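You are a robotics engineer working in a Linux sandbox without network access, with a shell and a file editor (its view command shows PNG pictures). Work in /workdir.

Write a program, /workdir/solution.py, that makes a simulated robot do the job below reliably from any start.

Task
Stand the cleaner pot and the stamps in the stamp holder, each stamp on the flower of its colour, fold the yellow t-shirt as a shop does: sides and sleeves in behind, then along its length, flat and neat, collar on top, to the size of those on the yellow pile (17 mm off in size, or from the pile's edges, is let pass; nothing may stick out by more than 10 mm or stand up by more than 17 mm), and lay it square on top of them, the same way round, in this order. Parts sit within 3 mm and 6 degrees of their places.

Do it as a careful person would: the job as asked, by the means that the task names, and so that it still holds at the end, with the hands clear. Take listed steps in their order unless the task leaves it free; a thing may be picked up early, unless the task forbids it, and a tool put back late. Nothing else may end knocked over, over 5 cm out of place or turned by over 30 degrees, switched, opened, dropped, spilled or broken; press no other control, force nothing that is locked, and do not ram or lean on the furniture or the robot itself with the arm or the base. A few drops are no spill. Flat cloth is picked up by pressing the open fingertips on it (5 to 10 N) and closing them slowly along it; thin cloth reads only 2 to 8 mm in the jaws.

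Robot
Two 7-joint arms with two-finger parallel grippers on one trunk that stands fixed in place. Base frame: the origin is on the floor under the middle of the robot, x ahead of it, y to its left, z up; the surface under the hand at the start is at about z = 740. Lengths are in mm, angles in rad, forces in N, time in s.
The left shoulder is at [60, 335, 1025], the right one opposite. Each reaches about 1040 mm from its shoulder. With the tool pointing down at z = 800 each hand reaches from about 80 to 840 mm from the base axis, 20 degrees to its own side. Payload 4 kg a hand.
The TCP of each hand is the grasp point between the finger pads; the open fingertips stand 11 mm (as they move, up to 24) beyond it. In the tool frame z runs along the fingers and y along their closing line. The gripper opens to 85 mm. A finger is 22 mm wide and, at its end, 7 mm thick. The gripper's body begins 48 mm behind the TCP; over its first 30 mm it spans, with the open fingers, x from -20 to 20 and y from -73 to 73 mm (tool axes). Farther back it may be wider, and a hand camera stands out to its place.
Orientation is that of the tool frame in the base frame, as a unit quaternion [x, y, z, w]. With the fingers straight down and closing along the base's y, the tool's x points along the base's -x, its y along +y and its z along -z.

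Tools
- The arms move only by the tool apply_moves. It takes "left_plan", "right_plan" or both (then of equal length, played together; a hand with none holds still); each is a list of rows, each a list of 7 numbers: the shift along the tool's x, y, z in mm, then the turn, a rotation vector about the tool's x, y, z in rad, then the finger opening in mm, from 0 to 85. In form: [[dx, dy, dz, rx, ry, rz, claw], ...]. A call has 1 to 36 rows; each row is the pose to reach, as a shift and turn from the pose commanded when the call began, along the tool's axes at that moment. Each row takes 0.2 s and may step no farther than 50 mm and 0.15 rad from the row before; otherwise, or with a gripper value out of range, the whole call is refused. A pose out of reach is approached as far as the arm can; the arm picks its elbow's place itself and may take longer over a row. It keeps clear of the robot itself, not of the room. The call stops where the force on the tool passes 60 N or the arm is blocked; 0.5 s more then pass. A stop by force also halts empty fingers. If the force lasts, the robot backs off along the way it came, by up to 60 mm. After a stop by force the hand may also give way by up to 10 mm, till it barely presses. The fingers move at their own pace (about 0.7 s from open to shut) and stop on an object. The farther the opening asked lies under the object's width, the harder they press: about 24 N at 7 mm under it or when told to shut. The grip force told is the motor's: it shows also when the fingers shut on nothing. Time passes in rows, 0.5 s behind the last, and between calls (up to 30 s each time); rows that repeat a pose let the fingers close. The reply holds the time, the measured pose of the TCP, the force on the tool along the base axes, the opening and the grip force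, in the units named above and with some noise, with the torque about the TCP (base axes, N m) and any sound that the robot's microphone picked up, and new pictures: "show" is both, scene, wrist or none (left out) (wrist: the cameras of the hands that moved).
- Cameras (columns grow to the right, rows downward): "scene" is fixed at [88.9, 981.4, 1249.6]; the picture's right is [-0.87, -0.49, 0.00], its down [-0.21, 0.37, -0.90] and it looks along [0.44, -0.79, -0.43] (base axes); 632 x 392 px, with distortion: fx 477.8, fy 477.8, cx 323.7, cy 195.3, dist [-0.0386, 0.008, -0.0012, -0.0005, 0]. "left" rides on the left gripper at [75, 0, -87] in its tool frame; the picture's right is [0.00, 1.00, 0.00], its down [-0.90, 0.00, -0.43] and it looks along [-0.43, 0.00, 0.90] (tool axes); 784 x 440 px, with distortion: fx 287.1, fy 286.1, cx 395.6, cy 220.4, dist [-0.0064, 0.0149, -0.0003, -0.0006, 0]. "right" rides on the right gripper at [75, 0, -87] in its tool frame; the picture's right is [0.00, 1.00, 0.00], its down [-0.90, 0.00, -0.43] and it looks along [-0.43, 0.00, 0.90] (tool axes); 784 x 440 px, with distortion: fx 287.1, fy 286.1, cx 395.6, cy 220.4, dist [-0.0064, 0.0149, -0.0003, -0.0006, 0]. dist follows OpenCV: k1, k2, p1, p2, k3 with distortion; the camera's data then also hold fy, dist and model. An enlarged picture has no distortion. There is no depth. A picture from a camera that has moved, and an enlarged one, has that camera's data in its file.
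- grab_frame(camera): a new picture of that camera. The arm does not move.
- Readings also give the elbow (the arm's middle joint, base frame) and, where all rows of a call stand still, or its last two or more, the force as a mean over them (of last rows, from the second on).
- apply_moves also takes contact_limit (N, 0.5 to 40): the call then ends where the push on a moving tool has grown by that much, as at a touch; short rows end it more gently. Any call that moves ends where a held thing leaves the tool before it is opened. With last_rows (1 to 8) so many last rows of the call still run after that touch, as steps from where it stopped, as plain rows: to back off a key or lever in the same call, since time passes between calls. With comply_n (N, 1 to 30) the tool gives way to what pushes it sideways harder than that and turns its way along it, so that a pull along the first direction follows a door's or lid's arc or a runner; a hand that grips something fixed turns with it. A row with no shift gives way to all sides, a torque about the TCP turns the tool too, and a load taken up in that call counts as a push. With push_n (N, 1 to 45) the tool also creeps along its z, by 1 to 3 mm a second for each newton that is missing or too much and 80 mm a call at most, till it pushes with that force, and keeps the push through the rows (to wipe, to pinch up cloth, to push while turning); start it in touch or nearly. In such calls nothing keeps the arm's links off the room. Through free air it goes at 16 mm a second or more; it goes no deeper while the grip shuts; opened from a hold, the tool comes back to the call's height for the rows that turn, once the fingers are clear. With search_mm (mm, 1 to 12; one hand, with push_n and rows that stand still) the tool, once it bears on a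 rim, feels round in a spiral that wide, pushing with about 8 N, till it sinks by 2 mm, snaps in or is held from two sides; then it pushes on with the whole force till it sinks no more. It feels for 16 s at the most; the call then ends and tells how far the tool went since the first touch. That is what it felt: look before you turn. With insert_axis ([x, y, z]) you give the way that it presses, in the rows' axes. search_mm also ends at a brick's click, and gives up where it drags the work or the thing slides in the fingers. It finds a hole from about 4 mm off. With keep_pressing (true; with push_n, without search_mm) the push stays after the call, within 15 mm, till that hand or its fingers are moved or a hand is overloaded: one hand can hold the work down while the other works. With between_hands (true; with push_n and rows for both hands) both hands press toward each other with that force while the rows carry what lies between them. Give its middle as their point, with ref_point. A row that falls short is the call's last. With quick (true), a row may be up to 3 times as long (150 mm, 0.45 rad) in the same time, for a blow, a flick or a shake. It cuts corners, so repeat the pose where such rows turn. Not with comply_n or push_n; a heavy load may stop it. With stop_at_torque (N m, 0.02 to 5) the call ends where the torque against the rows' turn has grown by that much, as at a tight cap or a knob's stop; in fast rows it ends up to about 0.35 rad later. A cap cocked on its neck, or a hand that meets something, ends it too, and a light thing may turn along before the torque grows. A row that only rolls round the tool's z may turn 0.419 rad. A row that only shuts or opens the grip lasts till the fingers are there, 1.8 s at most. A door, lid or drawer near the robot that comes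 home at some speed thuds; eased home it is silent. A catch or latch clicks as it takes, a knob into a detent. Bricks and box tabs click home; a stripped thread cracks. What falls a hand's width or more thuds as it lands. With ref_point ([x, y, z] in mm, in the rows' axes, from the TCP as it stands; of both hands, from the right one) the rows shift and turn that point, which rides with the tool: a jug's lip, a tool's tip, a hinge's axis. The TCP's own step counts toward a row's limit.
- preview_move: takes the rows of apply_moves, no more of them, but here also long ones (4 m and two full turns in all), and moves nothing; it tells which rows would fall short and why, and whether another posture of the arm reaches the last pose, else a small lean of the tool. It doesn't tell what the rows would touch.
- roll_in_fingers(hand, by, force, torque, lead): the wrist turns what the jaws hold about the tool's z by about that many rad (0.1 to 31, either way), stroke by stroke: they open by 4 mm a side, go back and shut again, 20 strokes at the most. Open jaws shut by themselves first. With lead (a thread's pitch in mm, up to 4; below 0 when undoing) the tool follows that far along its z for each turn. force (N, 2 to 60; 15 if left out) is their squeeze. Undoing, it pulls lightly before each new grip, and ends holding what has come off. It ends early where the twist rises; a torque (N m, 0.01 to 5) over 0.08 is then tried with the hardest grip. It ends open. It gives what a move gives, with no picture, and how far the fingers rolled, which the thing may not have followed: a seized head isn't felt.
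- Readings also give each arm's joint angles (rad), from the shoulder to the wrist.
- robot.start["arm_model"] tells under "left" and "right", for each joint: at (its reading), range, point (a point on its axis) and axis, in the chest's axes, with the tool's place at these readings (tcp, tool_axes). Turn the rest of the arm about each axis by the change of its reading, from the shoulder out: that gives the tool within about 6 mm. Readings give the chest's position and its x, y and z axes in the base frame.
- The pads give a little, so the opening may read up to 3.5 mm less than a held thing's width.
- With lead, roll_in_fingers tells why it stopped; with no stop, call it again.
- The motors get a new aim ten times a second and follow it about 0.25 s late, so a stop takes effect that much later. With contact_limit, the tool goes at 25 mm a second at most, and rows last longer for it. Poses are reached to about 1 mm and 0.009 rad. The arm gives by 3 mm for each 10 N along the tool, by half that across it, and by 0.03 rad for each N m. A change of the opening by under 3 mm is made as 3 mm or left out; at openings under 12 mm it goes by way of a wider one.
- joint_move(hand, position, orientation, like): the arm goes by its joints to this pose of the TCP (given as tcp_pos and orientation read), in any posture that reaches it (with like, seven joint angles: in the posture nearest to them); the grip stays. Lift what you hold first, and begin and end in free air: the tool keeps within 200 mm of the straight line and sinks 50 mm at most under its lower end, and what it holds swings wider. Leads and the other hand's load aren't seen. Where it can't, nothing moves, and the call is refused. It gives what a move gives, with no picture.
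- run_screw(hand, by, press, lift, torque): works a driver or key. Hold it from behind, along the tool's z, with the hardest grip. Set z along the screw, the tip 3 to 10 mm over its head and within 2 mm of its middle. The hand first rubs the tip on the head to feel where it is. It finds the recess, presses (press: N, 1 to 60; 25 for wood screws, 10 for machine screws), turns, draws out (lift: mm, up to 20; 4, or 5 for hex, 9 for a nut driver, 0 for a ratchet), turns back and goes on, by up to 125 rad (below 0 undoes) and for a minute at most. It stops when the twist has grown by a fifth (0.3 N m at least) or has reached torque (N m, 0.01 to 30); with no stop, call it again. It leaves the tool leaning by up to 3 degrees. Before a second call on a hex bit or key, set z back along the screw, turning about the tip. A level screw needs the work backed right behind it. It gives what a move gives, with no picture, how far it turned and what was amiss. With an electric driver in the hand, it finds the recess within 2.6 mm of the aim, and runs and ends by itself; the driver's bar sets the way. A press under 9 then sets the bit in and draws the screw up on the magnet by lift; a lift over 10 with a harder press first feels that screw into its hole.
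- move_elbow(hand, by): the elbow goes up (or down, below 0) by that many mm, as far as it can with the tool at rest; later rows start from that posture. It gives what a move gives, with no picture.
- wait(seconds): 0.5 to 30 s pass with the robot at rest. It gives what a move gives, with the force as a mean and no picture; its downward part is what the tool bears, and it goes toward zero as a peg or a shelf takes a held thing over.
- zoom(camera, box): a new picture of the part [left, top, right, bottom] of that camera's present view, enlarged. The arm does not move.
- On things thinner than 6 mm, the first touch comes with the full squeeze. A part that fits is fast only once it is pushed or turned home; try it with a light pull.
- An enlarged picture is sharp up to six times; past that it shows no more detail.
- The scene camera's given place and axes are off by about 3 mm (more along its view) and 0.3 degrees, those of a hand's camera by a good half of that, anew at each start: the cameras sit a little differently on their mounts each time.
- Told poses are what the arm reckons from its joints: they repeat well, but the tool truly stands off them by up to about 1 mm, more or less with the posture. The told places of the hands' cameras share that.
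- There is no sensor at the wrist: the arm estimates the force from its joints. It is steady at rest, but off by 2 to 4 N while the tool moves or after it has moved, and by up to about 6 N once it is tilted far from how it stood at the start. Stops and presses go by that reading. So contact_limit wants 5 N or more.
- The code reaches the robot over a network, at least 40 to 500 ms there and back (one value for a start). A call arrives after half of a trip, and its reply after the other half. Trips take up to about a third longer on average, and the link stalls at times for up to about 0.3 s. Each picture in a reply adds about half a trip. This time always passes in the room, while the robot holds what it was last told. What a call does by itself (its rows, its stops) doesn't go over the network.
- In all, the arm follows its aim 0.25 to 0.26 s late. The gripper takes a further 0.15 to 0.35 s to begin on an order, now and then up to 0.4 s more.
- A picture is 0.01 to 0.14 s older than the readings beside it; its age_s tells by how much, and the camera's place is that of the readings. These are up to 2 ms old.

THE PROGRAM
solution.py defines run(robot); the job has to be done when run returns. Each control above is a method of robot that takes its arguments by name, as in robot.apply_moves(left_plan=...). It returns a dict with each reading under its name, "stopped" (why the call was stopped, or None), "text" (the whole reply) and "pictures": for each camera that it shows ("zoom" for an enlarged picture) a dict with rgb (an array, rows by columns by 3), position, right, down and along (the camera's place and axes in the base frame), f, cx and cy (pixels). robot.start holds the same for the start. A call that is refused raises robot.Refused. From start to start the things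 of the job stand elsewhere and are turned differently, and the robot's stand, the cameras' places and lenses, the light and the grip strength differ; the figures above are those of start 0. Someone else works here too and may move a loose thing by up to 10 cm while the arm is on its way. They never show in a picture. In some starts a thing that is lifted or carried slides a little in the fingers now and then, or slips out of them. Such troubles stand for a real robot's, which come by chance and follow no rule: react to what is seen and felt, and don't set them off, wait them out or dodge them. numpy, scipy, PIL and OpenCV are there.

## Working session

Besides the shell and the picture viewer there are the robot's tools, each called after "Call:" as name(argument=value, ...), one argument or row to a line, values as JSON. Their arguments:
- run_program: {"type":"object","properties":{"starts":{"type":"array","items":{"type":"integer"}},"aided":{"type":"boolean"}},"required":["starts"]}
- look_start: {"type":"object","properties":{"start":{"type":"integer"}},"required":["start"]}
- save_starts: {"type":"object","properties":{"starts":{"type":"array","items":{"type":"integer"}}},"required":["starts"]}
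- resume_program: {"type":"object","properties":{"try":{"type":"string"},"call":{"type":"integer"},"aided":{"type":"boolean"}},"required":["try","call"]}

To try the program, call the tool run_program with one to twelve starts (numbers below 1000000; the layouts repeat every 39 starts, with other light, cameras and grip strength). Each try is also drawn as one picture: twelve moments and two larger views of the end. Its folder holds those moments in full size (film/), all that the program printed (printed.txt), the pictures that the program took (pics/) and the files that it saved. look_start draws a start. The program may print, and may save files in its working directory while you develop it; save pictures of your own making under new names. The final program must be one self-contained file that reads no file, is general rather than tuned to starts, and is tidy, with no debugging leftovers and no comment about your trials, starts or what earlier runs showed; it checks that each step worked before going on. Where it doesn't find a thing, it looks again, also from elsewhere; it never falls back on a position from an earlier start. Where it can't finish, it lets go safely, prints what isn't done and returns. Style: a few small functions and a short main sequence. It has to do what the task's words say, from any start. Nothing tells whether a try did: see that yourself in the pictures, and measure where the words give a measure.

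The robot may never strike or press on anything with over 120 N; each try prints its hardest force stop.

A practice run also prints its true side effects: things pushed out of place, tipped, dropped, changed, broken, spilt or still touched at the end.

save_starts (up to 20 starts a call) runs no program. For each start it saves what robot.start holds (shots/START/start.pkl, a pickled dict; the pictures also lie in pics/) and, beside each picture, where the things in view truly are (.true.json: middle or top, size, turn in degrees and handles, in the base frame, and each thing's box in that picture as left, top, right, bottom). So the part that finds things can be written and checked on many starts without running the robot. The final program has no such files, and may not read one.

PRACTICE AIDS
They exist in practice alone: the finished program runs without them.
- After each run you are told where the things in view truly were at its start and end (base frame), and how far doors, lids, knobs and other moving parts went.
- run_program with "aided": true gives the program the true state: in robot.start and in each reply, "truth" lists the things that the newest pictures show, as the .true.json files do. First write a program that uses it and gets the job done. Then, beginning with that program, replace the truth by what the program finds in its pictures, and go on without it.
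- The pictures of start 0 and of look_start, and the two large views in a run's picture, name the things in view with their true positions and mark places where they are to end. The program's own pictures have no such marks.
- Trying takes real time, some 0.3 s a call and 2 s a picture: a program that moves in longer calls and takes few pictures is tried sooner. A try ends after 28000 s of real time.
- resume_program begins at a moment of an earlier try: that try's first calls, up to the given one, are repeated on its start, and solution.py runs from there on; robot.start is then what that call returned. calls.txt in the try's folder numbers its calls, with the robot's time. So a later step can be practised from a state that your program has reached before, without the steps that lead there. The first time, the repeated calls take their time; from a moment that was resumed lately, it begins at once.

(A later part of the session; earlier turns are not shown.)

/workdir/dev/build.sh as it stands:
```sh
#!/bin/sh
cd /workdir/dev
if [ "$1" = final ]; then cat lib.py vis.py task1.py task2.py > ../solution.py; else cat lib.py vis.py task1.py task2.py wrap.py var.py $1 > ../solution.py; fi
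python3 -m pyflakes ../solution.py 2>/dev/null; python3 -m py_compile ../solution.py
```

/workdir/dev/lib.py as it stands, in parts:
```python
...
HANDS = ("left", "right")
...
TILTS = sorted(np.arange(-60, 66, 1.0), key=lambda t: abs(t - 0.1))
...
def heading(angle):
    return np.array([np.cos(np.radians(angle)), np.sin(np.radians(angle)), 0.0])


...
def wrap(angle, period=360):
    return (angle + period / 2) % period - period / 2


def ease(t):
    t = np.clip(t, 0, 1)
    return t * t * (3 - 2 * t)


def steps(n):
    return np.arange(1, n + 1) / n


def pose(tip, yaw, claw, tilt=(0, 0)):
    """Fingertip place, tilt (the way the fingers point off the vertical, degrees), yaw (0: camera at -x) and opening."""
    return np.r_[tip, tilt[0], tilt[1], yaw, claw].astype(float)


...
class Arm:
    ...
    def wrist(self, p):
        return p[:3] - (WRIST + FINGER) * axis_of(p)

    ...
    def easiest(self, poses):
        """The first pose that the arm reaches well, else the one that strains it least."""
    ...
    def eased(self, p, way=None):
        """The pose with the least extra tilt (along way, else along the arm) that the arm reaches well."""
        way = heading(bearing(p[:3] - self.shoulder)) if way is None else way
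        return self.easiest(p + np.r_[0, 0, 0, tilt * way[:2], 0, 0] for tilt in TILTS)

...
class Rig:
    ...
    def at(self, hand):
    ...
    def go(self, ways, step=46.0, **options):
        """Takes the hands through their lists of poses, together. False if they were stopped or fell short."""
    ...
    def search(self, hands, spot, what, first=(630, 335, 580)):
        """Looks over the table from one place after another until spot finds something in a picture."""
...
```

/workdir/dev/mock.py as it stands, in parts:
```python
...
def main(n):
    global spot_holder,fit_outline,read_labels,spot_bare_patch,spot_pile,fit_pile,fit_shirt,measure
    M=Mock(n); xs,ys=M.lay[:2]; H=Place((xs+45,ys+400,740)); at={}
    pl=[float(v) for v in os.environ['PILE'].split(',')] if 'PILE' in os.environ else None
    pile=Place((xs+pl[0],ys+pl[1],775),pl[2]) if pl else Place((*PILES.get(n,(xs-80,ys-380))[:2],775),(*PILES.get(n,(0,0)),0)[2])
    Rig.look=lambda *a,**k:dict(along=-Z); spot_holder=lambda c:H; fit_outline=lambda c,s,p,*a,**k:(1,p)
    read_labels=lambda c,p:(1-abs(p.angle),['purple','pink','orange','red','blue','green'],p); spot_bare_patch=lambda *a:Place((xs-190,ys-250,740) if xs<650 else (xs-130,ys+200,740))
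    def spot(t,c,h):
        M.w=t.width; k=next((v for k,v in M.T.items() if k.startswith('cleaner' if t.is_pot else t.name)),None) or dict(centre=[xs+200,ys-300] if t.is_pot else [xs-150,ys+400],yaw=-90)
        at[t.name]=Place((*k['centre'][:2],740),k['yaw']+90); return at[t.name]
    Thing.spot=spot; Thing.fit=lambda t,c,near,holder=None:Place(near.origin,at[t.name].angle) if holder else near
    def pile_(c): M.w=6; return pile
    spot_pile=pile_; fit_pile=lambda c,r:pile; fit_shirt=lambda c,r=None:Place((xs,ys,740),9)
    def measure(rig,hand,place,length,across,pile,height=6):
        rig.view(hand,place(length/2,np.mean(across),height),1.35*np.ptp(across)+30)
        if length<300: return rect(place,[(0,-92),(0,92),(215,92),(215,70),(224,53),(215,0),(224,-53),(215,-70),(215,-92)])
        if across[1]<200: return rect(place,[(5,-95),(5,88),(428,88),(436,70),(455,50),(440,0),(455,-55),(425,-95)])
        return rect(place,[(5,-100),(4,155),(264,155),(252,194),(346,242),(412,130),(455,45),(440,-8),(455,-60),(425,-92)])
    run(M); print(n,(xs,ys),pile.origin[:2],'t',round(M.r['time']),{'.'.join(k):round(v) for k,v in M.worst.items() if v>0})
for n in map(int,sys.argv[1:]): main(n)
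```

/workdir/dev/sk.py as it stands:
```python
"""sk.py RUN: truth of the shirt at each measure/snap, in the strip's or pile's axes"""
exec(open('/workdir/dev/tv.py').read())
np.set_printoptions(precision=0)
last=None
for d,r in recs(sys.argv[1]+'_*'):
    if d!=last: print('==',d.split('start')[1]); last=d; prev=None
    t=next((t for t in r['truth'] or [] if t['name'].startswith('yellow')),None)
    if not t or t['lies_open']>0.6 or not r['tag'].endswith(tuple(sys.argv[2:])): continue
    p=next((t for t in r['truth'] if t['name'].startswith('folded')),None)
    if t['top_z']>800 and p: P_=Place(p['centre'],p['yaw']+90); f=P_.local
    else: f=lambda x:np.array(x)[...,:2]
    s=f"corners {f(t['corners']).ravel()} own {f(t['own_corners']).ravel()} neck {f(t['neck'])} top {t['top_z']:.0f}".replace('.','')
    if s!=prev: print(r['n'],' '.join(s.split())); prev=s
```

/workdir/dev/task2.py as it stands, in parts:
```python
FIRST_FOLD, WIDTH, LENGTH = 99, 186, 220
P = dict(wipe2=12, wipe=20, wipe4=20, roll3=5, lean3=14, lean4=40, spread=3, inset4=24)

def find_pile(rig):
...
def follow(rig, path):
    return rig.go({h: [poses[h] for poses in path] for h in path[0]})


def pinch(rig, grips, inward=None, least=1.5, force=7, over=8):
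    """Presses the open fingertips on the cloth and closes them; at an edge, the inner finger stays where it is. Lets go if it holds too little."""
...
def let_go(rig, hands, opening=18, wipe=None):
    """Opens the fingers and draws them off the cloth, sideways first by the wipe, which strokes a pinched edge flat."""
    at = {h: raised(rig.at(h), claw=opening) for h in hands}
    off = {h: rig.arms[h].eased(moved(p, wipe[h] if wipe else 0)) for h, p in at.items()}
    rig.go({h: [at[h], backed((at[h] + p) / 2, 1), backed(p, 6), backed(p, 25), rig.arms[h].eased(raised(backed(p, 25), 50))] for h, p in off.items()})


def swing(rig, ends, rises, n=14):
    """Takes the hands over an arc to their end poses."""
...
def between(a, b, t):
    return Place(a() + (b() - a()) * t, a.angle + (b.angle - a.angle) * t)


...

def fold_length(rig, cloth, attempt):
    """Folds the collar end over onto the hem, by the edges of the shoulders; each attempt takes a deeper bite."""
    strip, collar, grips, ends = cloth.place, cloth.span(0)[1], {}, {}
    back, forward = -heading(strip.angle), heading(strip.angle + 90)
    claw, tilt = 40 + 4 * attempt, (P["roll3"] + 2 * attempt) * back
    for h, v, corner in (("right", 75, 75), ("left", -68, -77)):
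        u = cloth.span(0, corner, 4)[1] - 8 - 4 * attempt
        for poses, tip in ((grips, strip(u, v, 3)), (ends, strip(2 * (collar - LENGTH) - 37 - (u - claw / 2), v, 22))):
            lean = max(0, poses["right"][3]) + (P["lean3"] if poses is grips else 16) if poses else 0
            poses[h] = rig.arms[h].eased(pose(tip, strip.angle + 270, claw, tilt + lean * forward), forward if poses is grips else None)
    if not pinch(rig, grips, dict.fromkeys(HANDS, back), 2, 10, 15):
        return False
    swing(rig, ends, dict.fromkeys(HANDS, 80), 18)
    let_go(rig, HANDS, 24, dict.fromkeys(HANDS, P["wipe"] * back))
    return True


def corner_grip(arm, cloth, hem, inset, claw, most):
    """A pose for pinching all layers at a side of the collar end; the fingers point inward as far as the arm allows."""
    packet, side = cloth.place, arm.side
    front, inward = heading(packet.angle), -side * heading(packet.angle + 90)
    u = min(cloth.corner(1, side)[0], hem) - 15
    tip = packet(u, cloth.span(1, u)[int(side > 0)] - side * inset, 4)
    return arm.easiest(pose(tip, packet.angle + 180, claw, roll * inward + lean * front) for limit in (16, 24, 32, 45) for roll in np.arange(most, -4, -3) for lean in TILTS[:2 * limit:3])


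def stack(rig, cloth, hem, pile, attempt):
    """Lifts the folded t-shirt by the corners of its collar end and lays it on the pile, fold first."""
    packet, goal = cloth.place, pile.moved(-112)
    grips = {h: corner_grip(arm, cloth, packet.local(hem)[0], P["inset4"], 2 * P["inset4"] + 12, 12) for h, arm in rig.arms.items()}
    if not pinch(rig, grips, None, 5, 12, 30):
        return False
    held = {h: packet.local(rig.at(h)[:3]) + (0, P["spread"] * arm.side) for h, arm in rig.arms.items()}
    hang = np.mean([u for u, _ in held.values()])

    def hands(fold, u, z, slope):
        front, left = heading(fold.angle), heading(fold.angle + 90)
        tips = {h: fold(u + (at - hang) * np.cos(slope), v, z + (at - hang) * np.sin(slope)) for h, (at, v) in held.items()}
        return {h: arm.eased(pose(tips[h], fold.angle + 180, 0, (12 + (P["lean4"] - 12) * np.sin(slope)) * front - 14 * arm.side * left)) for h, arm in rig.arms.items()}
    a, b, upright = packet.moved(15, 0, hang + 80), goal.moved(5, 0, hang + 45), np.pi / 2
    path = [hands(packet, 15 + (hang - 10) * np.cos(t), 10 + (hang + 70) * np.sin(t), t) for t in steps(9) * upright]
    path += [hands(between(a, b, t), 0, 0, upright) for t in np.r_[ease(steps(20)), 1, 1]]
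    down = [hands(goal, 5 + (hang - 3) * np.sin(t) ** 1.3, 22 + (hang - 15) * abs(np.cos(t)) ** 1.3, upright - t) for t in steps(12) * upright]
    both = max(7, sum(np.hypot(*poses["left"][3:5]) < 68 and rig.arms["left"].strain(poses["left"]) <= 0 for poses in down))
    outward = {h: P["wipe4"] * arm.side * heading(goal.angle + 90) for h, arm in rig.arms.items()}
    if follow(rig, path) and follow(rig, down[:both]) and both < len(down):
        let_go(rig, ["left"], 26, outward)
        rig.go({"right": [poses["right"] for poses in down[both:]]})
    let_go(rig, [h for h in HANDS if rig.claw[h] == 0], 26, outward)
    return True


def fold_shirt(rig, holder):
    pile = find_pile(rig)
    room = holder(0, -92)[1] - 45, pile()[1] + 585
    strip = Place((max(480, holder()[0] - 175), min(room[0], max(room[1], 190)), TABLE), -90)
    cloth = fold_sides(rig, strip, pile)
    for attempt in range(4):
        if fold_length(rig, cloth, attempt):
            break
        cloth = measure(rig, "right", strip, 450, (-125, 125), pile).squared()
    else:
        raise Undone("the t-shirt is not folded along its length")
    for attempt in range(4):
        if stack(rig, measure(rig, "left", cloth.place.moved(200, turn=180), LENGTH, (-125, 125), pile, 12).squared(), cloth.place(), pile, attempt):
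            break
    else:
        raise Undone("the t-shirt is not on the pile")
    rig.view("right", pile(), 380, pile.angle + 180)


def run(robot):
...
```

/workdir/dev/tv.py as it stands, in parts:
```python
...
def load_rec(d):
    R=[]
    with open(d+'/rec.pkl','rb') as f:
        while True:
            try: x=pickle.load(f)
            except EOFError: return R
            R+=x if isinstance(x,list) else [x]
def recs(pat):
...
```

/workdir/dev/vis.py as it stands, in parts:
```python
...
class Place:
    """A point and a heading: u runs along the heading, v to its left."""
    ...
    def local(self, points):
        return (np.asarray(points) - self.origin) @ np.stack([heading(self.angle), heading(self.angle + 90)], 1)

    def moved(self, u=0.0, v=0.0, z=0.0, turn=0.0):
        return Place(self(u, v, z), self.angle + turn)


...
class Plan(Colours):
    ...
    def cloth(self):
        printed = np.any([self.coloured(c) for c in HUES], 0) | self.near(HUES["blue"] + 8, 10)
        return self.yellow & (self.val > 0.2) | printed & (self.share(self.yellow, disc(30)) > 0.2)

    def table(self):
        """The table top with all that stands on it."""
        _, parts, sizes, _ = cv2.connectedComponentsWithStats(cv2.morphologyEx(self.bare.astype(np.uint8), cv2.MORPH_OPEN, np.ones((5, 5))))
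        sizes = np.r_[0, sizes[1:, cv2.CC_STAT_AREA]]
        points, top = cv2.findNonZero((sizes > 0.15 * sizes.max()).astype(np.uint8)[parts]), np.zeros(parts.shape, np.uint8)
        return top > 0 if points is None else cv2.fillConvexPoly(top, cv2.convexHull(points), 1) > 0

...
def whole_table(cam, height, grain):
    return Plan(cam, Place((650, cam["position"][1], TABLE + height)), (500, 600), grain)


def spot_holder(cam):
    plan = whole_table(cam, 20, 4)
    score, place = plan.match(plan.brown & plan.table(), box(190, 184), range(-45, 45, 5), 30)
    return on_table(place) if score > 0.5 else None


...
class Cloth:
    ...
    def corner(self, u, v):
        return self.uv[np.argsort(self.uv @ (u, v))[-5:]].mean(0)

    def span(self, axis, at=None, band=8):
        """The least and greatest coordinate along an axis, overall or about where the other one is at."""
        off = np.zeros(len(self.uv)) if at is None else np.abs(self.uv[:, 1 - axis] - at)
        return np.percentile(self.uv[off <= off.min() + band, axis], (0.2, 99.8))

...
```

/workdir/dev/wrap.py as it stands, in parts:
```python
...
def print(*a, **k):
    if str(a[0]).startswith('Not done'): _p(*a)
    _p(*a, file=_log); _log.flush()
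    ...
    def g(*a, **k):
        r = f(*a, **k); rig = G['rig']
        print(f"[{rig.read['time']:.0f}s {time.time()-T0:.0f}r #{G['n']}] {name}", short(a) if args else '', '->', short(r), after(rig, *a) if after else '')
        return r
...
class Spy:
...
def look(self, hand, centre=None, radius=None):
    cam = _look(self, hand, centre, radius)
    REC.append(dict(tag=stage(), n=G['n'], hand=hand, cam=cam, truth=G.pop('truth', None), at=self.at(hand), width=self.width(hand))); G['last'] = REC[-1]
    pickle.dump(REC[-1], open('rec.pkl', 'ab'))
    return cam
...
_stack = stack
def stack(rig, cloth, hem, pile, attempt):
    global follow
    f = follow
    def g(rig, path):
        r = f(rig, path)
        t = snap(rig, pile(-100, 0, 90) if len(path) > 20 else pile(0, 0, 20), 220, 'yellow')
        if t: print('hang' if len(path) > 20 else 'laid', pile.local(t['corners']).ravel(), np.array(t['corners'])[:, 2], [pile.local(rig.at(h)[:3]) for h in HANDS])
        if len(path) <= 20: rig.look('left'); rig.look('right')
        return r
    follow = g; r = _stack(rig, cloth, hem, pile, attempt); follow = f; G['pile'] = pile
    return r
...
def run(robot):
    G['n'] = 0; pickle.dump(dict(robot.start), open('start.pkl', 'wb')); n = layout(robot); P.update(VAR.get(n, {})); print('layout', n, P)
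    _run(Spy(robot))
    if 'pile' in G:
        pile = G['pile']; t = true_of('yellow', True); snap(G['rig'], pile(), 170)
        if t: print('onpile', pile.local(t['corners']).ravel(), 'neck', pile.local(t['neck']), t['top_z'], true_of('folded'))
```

View /workdir/viz/s.png

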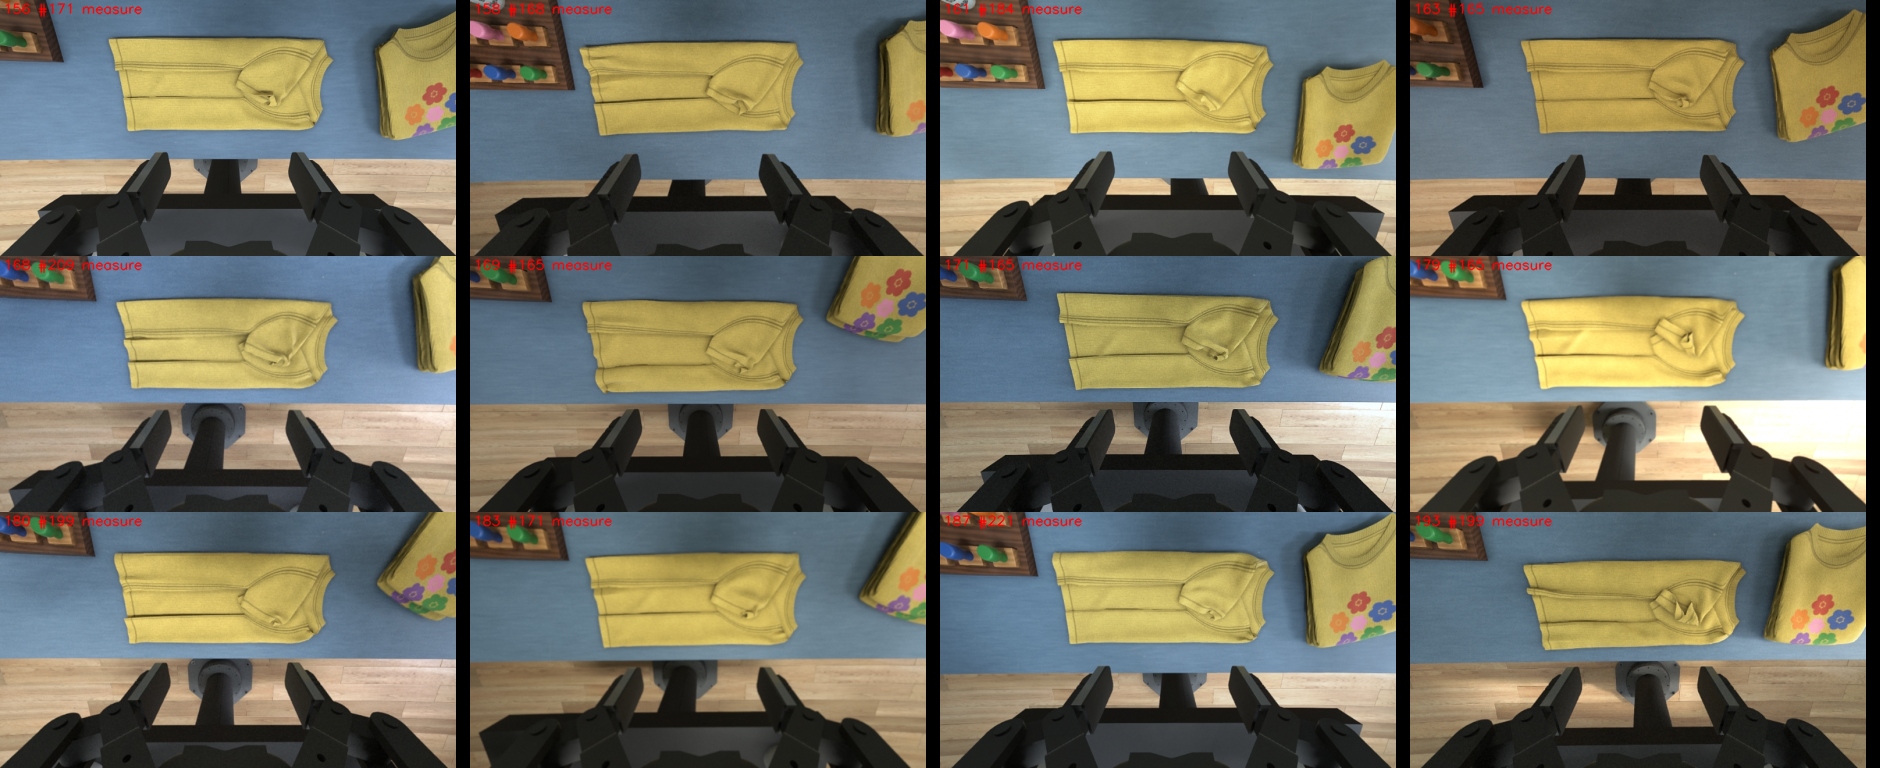

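```bash
cd /workdir && grep -h '!!' runs/018_start168/log.txt runs/018_start179/log.txt runs/018_start183/log.txt | grep -v refused | sed 's/.*rad).\]//' ; grep -h 'holds.* 40\. *\]' runs/017_start129/log.txt runs/017_start140/log.txt runs/017_start144/log.txt | cut -c1-260; python3 - <<'E'
exec(open('/workdir/dev/tv.py').read())
for d,r in recs('018_*'):
    if r['tag'].endswith('find_shirt/search'):
        plan=whole_table(r['cam'],0,4); x=plan.place(plan.u,plan.v)[plan.table()][:,0]; s=plan.place(plan.u,plan.v)[plan.seen&(abs(plan.v)<100)][:,0]
        h=next((t for t in load_rec(d)[0]['truth'] if t['name'].startswith('stamp holder')),None)
        print(d[-3:],x.min(),s.min(),h['centre'][0],h['centre'][0]-x.min())
E
```

```text
 [175.0, -33.1, 1204.0] [343.7, -471.9, 1300.0] [414.3, -299.3, 874.6] [612.8, -319.4, 874.3]
 [174.8, -31.9, 1204.8] [336.1, -469.0, 1310.0] [414.1, -299.3, 878.8] [613.2, -320.1, 899.9]
 [174.8, -31.9, 1204.8] [356.0, -485.1, 1281.0] [414.2, -299.2, 878.5] [613.2, -320.6, 845.7]
 [205.1, -22.9, 1203.0] [380.1, -425.0, 1281.1] [457.5, -284.5, 871.7] [667.4, -307.9, 873.4]
 [204.8, -22.0, 1203.9] [374.1, -426.0, 1287.9] [457.7, -284.6, 874.8] [667.6, -307.8, 898.6]
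 [204.8, -22.0, 1203.9] [390.0, -448.0, 1257.8] [457.7, -284.5, 874.6] [666.7, -307.5, 846.2]
 [189.1, -34.1, 1192.1] [321.9, -506.2, 1303.0] [376.5, -311.5, 872.4] [568.5, -314.6, 873.9]
 [185.9, -29.0, 1205.1] [332.9, -508.0, 1291.1] [377.5, -314.2, 896.7] [567.6, -315.4, 847.5]
[335s 916r #168] holds  -> True l aim[ 14.    0.4 181.7  40. ] got[ 3.5 -2.4  2.9] w2.8 elb[ 255  -17 1162] r aim[  0.    0.  181.7  40. ] got[1.2 1.6 0.7] w3.7 elb[ 391 -443 1256]
[354s 1013r #185] holds  -> True l aim[ 23.    0.4 181.1  40. ] got[ 2.3 -0.7  3.7] w4.7 elb[ 267  -20 1132] r aim[  0.    0.  181.1  40. ] got[2.2 2.3 1.3] w4.7 elb[ 415 -400 1240]
[383s 854r #182] holds  -> True l aim[ 14.    0.1 180.3  40. ] got[ 2.9 15.5  2.5] w2.9 elb[ 235   -8 1205] r aim[  0.    0.  180.3  40. ] got[ 1.2 19.7  0.7] w4.0 elb[ 373 -445 1281]Traceback (most recent call last):
  File "<stdin>", line 5, in <module>
  File "<string>", line 7, in load_rec
FileNotFoundError: [Errno 2] No such file or directory: '018_start156/rec.pkl'
```

```bash
cd /workdir && python3 - <<'E'
exec(open('/workdir/dev/tv.py').read())
done=set()
for d,r in recs('018_*'):
    if r['tag'].endswith('find_pile/search') or r['tag'].endswith('find_shirt/search'):
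        plan=whole_table(r['cam'],0,4); x=plan.place(plan.u,plan.v)[plan.table()][:,0]; s=plan.place(plan.u,plan.v)[plan.seen&(abs(plan.v)<100)][:,0]
        h=next((t for t in load_rec('/workdir/runs/'+d)[0]['truth'] if t['name'].startswith('stamp holder')),None)
        print(d[-3:],r['tag'][-16:],x.min(),s.min(),h['centre'][0],h['centre'][0]-x.min())
E
```

```text
Traceback (most recent call last):
  File "<stdin>", line 7, in <module>
TypeError: 'NoneType' object is not subscriptable
```

```bash
cd /workdir && python3 - <<'E'
exec(open('/workdir/dev/tv.py').read())
h=None
for d,r in recs('018_*'):
    h=next((t for t in r['truth'] or [] if t['name'].startswith('stamp holder')),h)
    if r['tag'].endswith('find_pile/search') or r['tag'].endswith('find_shirt/search'):
        plan=whole_table(r['cam'],0,4); x=plan.place(plan.u,plan.v)[plan.table()][:,0]; s=plan.place(plan.u,plan.v)[plan.seen&(abs(plan.v)<100)][:,0]
        print(d[-3:],r['tag'][-16:],x.min(),s.min(),h['centre'][0],h['centre'][0]-x.min(),end=' | ' if 'pile' in r['tag'] else '\n')
E
```

```text
156 find_pile/search 306.0 150.0 620.0 314.0 | 156 ind_shirt/search 314.0 150.0 620.0 306.0
158 find_pile/search 258.0 150.0 571.0 313.0 | 158 ind_shirt/search 258.0 150.0 571.0 313.0
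161 find_pile/search 258.0 150.0 571.0 313.0 | 161 ind_shirt/search 258.0 150.0 571.0 313.0
163 find_pile/search 258.0 150.0 571.0 313.0 | 163 ind_shirt/search 266.0 150.0 571.0 305.0
168 find_pile/search 406.0 150.0 720.0 314.0 | 168 ind_shirt/search 402.0 150.0 720.0 318.0
169 find_pile/search 354.0 150.0 670.0 316.0 | 169 ind_shirt/search 350.0 150.0 670.0 320.0
171 find_pile/search 354.0 150.0 670.0 316.0 | 171 ind_shirt/search 354.0 150.0 670.0 316.0
179 find_pile/search 461.99999999999994 150.0 771.0 309.00000000000006 | 179 ind_shirt/search 461.99999999999994 150.0 771.0 309.00000000000006
180 find_pile/search 406.0 150.0 721.0 315.0 | 180 ind_shirt/search 406.0 150.0 721.0 315.0
183 find_pile/search 354.0 150.0 670.0 316.0 | 183 ind_shirt/search 354.0 150.0 670.0 316.0
187 find_pile/search 306.0 150.0 621.0 315.0 | 187 ind_shirt/search 306.0 150.0 621.0 315.0
193 find_pile/search 402.0 150.0 721.0 319.0 | 193 ind_shirt/search 405.99999999999994 150.0 721.0 315.00000000000006
```

```bash
cd /workdir && python3 - <<'E'
s=open('dev/task2.py').read()
s=s.replace('''P = dict(wipe2=12, wipe=20, wipe4=20, roll3=5, lean3=14, lean4=40, spread=3, inset4=24)''','''P = dict(wipe2=24, wipe=20, splay=25, lean4=40, z4=22, open4=26, wipe4=12, tilt4=55, drag=45)''')
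a=s.index('def fold_length'); b=s.index('def fold_shirt')
s=s[:a]+'''def fold_length(rig, cloth, attempt):
    """Folds the collar end over onto the hem, by the edges of the shoulders; each attempt takes a deeper bite."""
    strip, collar, claw = cloth.place, cloth.span(0)[1], 40 + 4 * attempt
    grips, ends, inward = {}, {}, {}
    for h, v, splay in (("right", 75, 0), ("left", -70, P["splay"])):
        inward[h], across = -heading(strip.angle - splay), heading(strip.angle - splay + 90)
        tip = strip(cloth.span(0, v - 7 * (h == "left"), 4)[1], v, 3) + (8 + 4 * attempt) * inward[h]
        lean = max(0, grips["right"][3]) + 9 if grips else 0
        grips[h] = rig.arms[h].eased(pose(tip, strip.angle + 270 - splay, claw, (4 + 2 * attempt) * inward[h] + lean * across), across)
        u, v = strip.local(tip + claw / 2 * inward[h])
        lean = max(0, ends["right"][3]) + 16 if ends else 0
        ends[h] = rig.arms[h].eased(pose(strip(2 * (collar - LENGTH) - 37 - u, v, 22), strip.angle + 270 + splay, 0, (lean, 5)))
    if not pinch(rig, grips, inward, 2, 10, 15):
        return False
    swing(rig, ends, dict.fromkeys(HANDS, 80), 18)
    let_go(rig, HANDS, 24, dict.fromkeys(HANDS, -P["wipe"] * heading(strip.angle)))
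    return True


def corner_grip(arm, cloth, hem):
    """A pose for pinching all layers at a side of the collar end; the fingers point inward as far as the arm allows."""
    packet, side = cloth.place, arm.side
    front, inward = heading(packet.angle), -side * heading(packet.angle + 90)
    u = min(cloth.corner(1, side)[0], hem) - 20
    tip = packet(u, cloth.span(1, u)[int(side > 0)] - side * 26, 4)
    return arm.easiest(pose(tip, packet.angle + 180, 64, roll * inward + lean * front) for limit in (16, 24, 32, 45) for roll in range(12, -4, -3) for lean in TILTS[:2 * limit:3])


def stack(rig, cloth, hem, pile):
    """Lifts the folded t-shirt by the sides of its collar end and draws it onto the pile; the right hand goes on alone where the left cannot follow."""
    packet = cloth.place
    if not pinch(rig, {h: corner_grip(arm, cloth, packet.local(hem)[0]) for h, arm in rig.arms.items()}, None, 5, 12, 30):
        return False
    held = {h: packet.local(rig.at(h)[:3]) + (0, 3 * arm.side) for h, arm in rig.arms.items()}
    hang = np.mean([u for u, _ in held.values()])

    def hands(fold, u, z, slope=0.0):
        front, left = heading(fold.angle), heading(fold.angle + 90)
        tips = {h: fold(u + (at - hang) * np.cos(slope), v, z + (at - hang) * np.sin(slope)) for h, (at, v) in held.items()}
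        return {h: arm.eased(pose(tips[h], fold.angle + 180, 0, (12 + (P["lean4"] - 12) * np.sin(slope)) * front - 14 * arm.side * left)) for h, arm in rig.arms.items()}
    goals = [pile.moved(-LENGTH / 2 - 4 - 0.67 * short, 0.74 * short) for short in range(0, 100, 5)]
    goal = next((g for g in goals if np.hypot(*hands(g, hang, 22)["left"][3:5]) < P["tilt4"]), goals[-1])
    a, b, upright = packet.moved(15, 0, hang + 80), goal.moved(-10, 0, hang + 45), np.pi / 2
    path = [hands(packet, 15 + (hang - 10) * np.cos(t), 10 + (hang + 70) * np.sin(t), t) for t in steps(9) * upright]
    path += [hands(between(a, b, t), 0, 0, upright) for t in np.r_[ease(steps(20)), 1, 1]]
    down = [hands(goal, -10 + (hang + 10 - P["drag"]) * t, hang + 45 - (hang + 15) * t, upright * (1 - t)) for t in steps(12)]
    down += [hands(goal, hang - P["drag"] * (1 - t), 30 + (P["z4"] - 30) * t) for t in steps(6)]
    outward = {h: P["wipe4"] * arm.side * heading(goal.angle + 90) for h, arm in rig.arms.items()}
    if follow(rig, path) and follow(rig, down) and goal is not goals[0]:
        let_go(rig, ["left"], P["open4"], outward)
        rig.go({"right": hands(goals[0], hang, P["z4"])["right"]}, step=8)
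    let_go(rig, [h for h in HANDS if rig.claw[h] == 0], P["open4"], outward)
    return True


'''+s[b:]
s=s.replace('''    pile = find_pile(rig)
    room = holder(0, -92)[1] - 45, pile()[1] + 585
    strip = Place((max(480, holder()[0] - 175), min''','''    edge, pile = rig.search(["right"], spot_edge, "table's edge", (540, 400, 540)), find_pile(rig)
    room = holder(0, -92)[1] - 52, pile()[1] + 585
    strip = Place((max(480, edge + 130), min''')
s=s.replace("cloth.place(), pile, attempt):","cloth.place(), pile):")
open('dev/task2.py','w').write(s)
s=open('dev/vis.py').read()
s=s.replace('''def spot_holder(cam):''','''def spot_edge(cam):
    """How far ahead the table begins."""
    plan = whole_table(cam, 0, 4)
    return min(plan.place(plan.u, plan.v)[plan.table()][:, 0], default=None)


def spot_holder(cam):''')
open('dev/vis.py','w').write(s)
s=open('dev/wrap.py').read()
s=s.replace("def stack(rig, cloth, hem, pile, attempt):","def stack(rig, cloth, hem, pile):").replace("_stack(rig, cloth, hem, pile, attempt)","_stack(rig, cloth, hem, pile)")
s=s.replace("        if len(path) <= 20: rig.look('left'); rig.look('right')\n","        if len(path) <= 20: rig.look('left'); rig.look('right')\n")
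s=s.replace("'neck', pile.local(t['neck']),","'hem', pile.local(t['own_corners'][:2]).ravel(), 'neck', pile.local(t['neck']),")
open('dev/wrap.py','w').write(s)
s=open('dev/mock.py').read()
s=s.replace("global spot_holder,","global spot_edge,spot_holder,").replace("spot_holder=lambda c:H;","spot_holder=lambda c:H; spot_edge=lambda c:xs+45-314;")
s=s.replace("    run(M); print(","    global pinch\n    p0=pinch\n    def pinch(rig,g,*a,**k):\n        if os.environ.get('V'): print('  ',{h:(p[:6],rig.arms[h].wrist(p)) for h,p in g.items()})\n        return p0(rig,g,*a,**k)\n    run(M); pinch=p0; print(")
s=s.replace("[(0,-92),(0,92),(215,92)","[(0,-92),(0,92),(215,92)").replace("(5,-95),(5,88),(428,88),(436,70),(455,50),(440,0),(455,-55),(425,-95)","(5,-95),(5,88),(425,88),(430,70),(440,50),(430,0),(440,-55),(415,-95)")
open('dev/mock.py','w').write(s)
E
dev/build.sh && V=1 python3 dev/mock.py 23 12 2>&1 | sed 's/array//g' | tail -30; python3 dev/mock.py 0 5 37 24 27 13
```

```text
   {'left': (([515., -82., 740.,  28.,   4., 189.]), ([ 361., -107., 1034.])), 'right': (([874., -25., 740.,  30.,   5., 189.]), ([ 710.,  -51., 1028.]))}
   {'left': (([738.,  86., 740.,  -0.,  -6.,  90.]), ([ 738.,  121., 1071.])), 'right': (([ 819., -236.,  740.,    9.,   32.,  254.]), ([ 769., -411., 1019.]))}
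   {'right': (([ 658., -314.,  743.,   -0.,    4.,  180.]), ([ 658., -337., 1075.])), 'left': (([ 516., -310.,  743.,   19.,   -4.,  155.]), ([ 409., -285., 1057.]))}
   {'left': (([517.,  83., 744.,  12.,  -0., 270.]), ([ 448.,   83., 1070.])), 'right': (([650.,  83., 744.,  -6.,  14., 270.]), ([ 684.,    3., 1065.]))}
23 (726, -149) [ 656. -569.] t 276 {'stack/play.left.roll': 1, 'stack/play.left.tilt': 9, 'view/travel/play.left.strain': 2}
   {'left': (([465., -82., 740.,  21.,   3., 189.]), ([ 347., -101., 1051.])), 'right': (([824., -25., 740.,  21.,   3., 189.]), ([ 707.,  -44., 1051.]))}
   {'left': (([688.,  86., 740.,   0.,   0.,  90.]), ([ 688.,   86., 1073.])), 'right': (([ 769., -236.,  740.,    1.,    2.,  254.]), ([ 766., -248., 1073.]))}
   {'right': (([ 608., -314.,  743.,   -0.,    4.,  180.]), ([ 608., -337., 1075.])), 'left': (([ 466., -310.,  743.,   14.,   -2.,  155.]), ([ 384., -297., 1065.]))}
   {'left': (([467.,  83., 744.,  12.,  -0., 270.]), ([ 398.,   83., 1070.])), 'right': (([600.,  83., 744., -12.,  11., 270.]), ([ 668.,   20., 1064.]))}
12 (676, -149) [ 612. -565.] t 279 {'stack/play.left.roll': 4, 'stack/play.left.tilt': 17, 'view/travel/play.left.strain': 5}
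0 (576, 1) [ 490. -423.] t 270 {'fold_length/swing/play..near': 1, 'stack/play.left.roll': 4}
5 (526, 51) [ 414. -280.] t 251 {'fold_length/swing/play..near': 15, 'fold_length/let_go/play..near': 11, 'measure/view/travel/play..near': 9}
37 (676, 51) [ 564. -310.] t 274 {'fold_sides/turn_over/pinch/pinch/travel/play..near': 6, 'fold_length/swing/play..near': 13, 'fold_length/let_go/play..near': 9, 'measure/view/travel/play..near': 7}
24 (676, -99) [ 636. -485.] t 278 {'stack/play.left.roll': 1}
27 (626, -149) [ 571. -552.] t 282 {'stack/play.left.roll': 8}
13 (626, 1) [ 629. -352.] t 275 {'fold_length/swing/play..near': 6, 'fold_length/let_go/play..near': 3, 'measure/view/travel/play..near': 3, 'stack/play.left.roll': 2}
```

```bash
cd /workdir && cat > dev/var.py <<'E'
VAR = {n: dict(wipe2=(24, 34)[i % 2], tilt4=(55, 45)[i % 2], **dict(zip(('z4', 'open4', 'wipe4'), ((22, 26, 12), (32, 44, 0), (28, 40, 12))[(i + i // 6) % 3]))) for i, n in enumerate((0, 5, 7, 2, 13, 15, 23, 24, 37, 31, 12, 27))}
E
dev/build.sh
```

```text
(no output)
```

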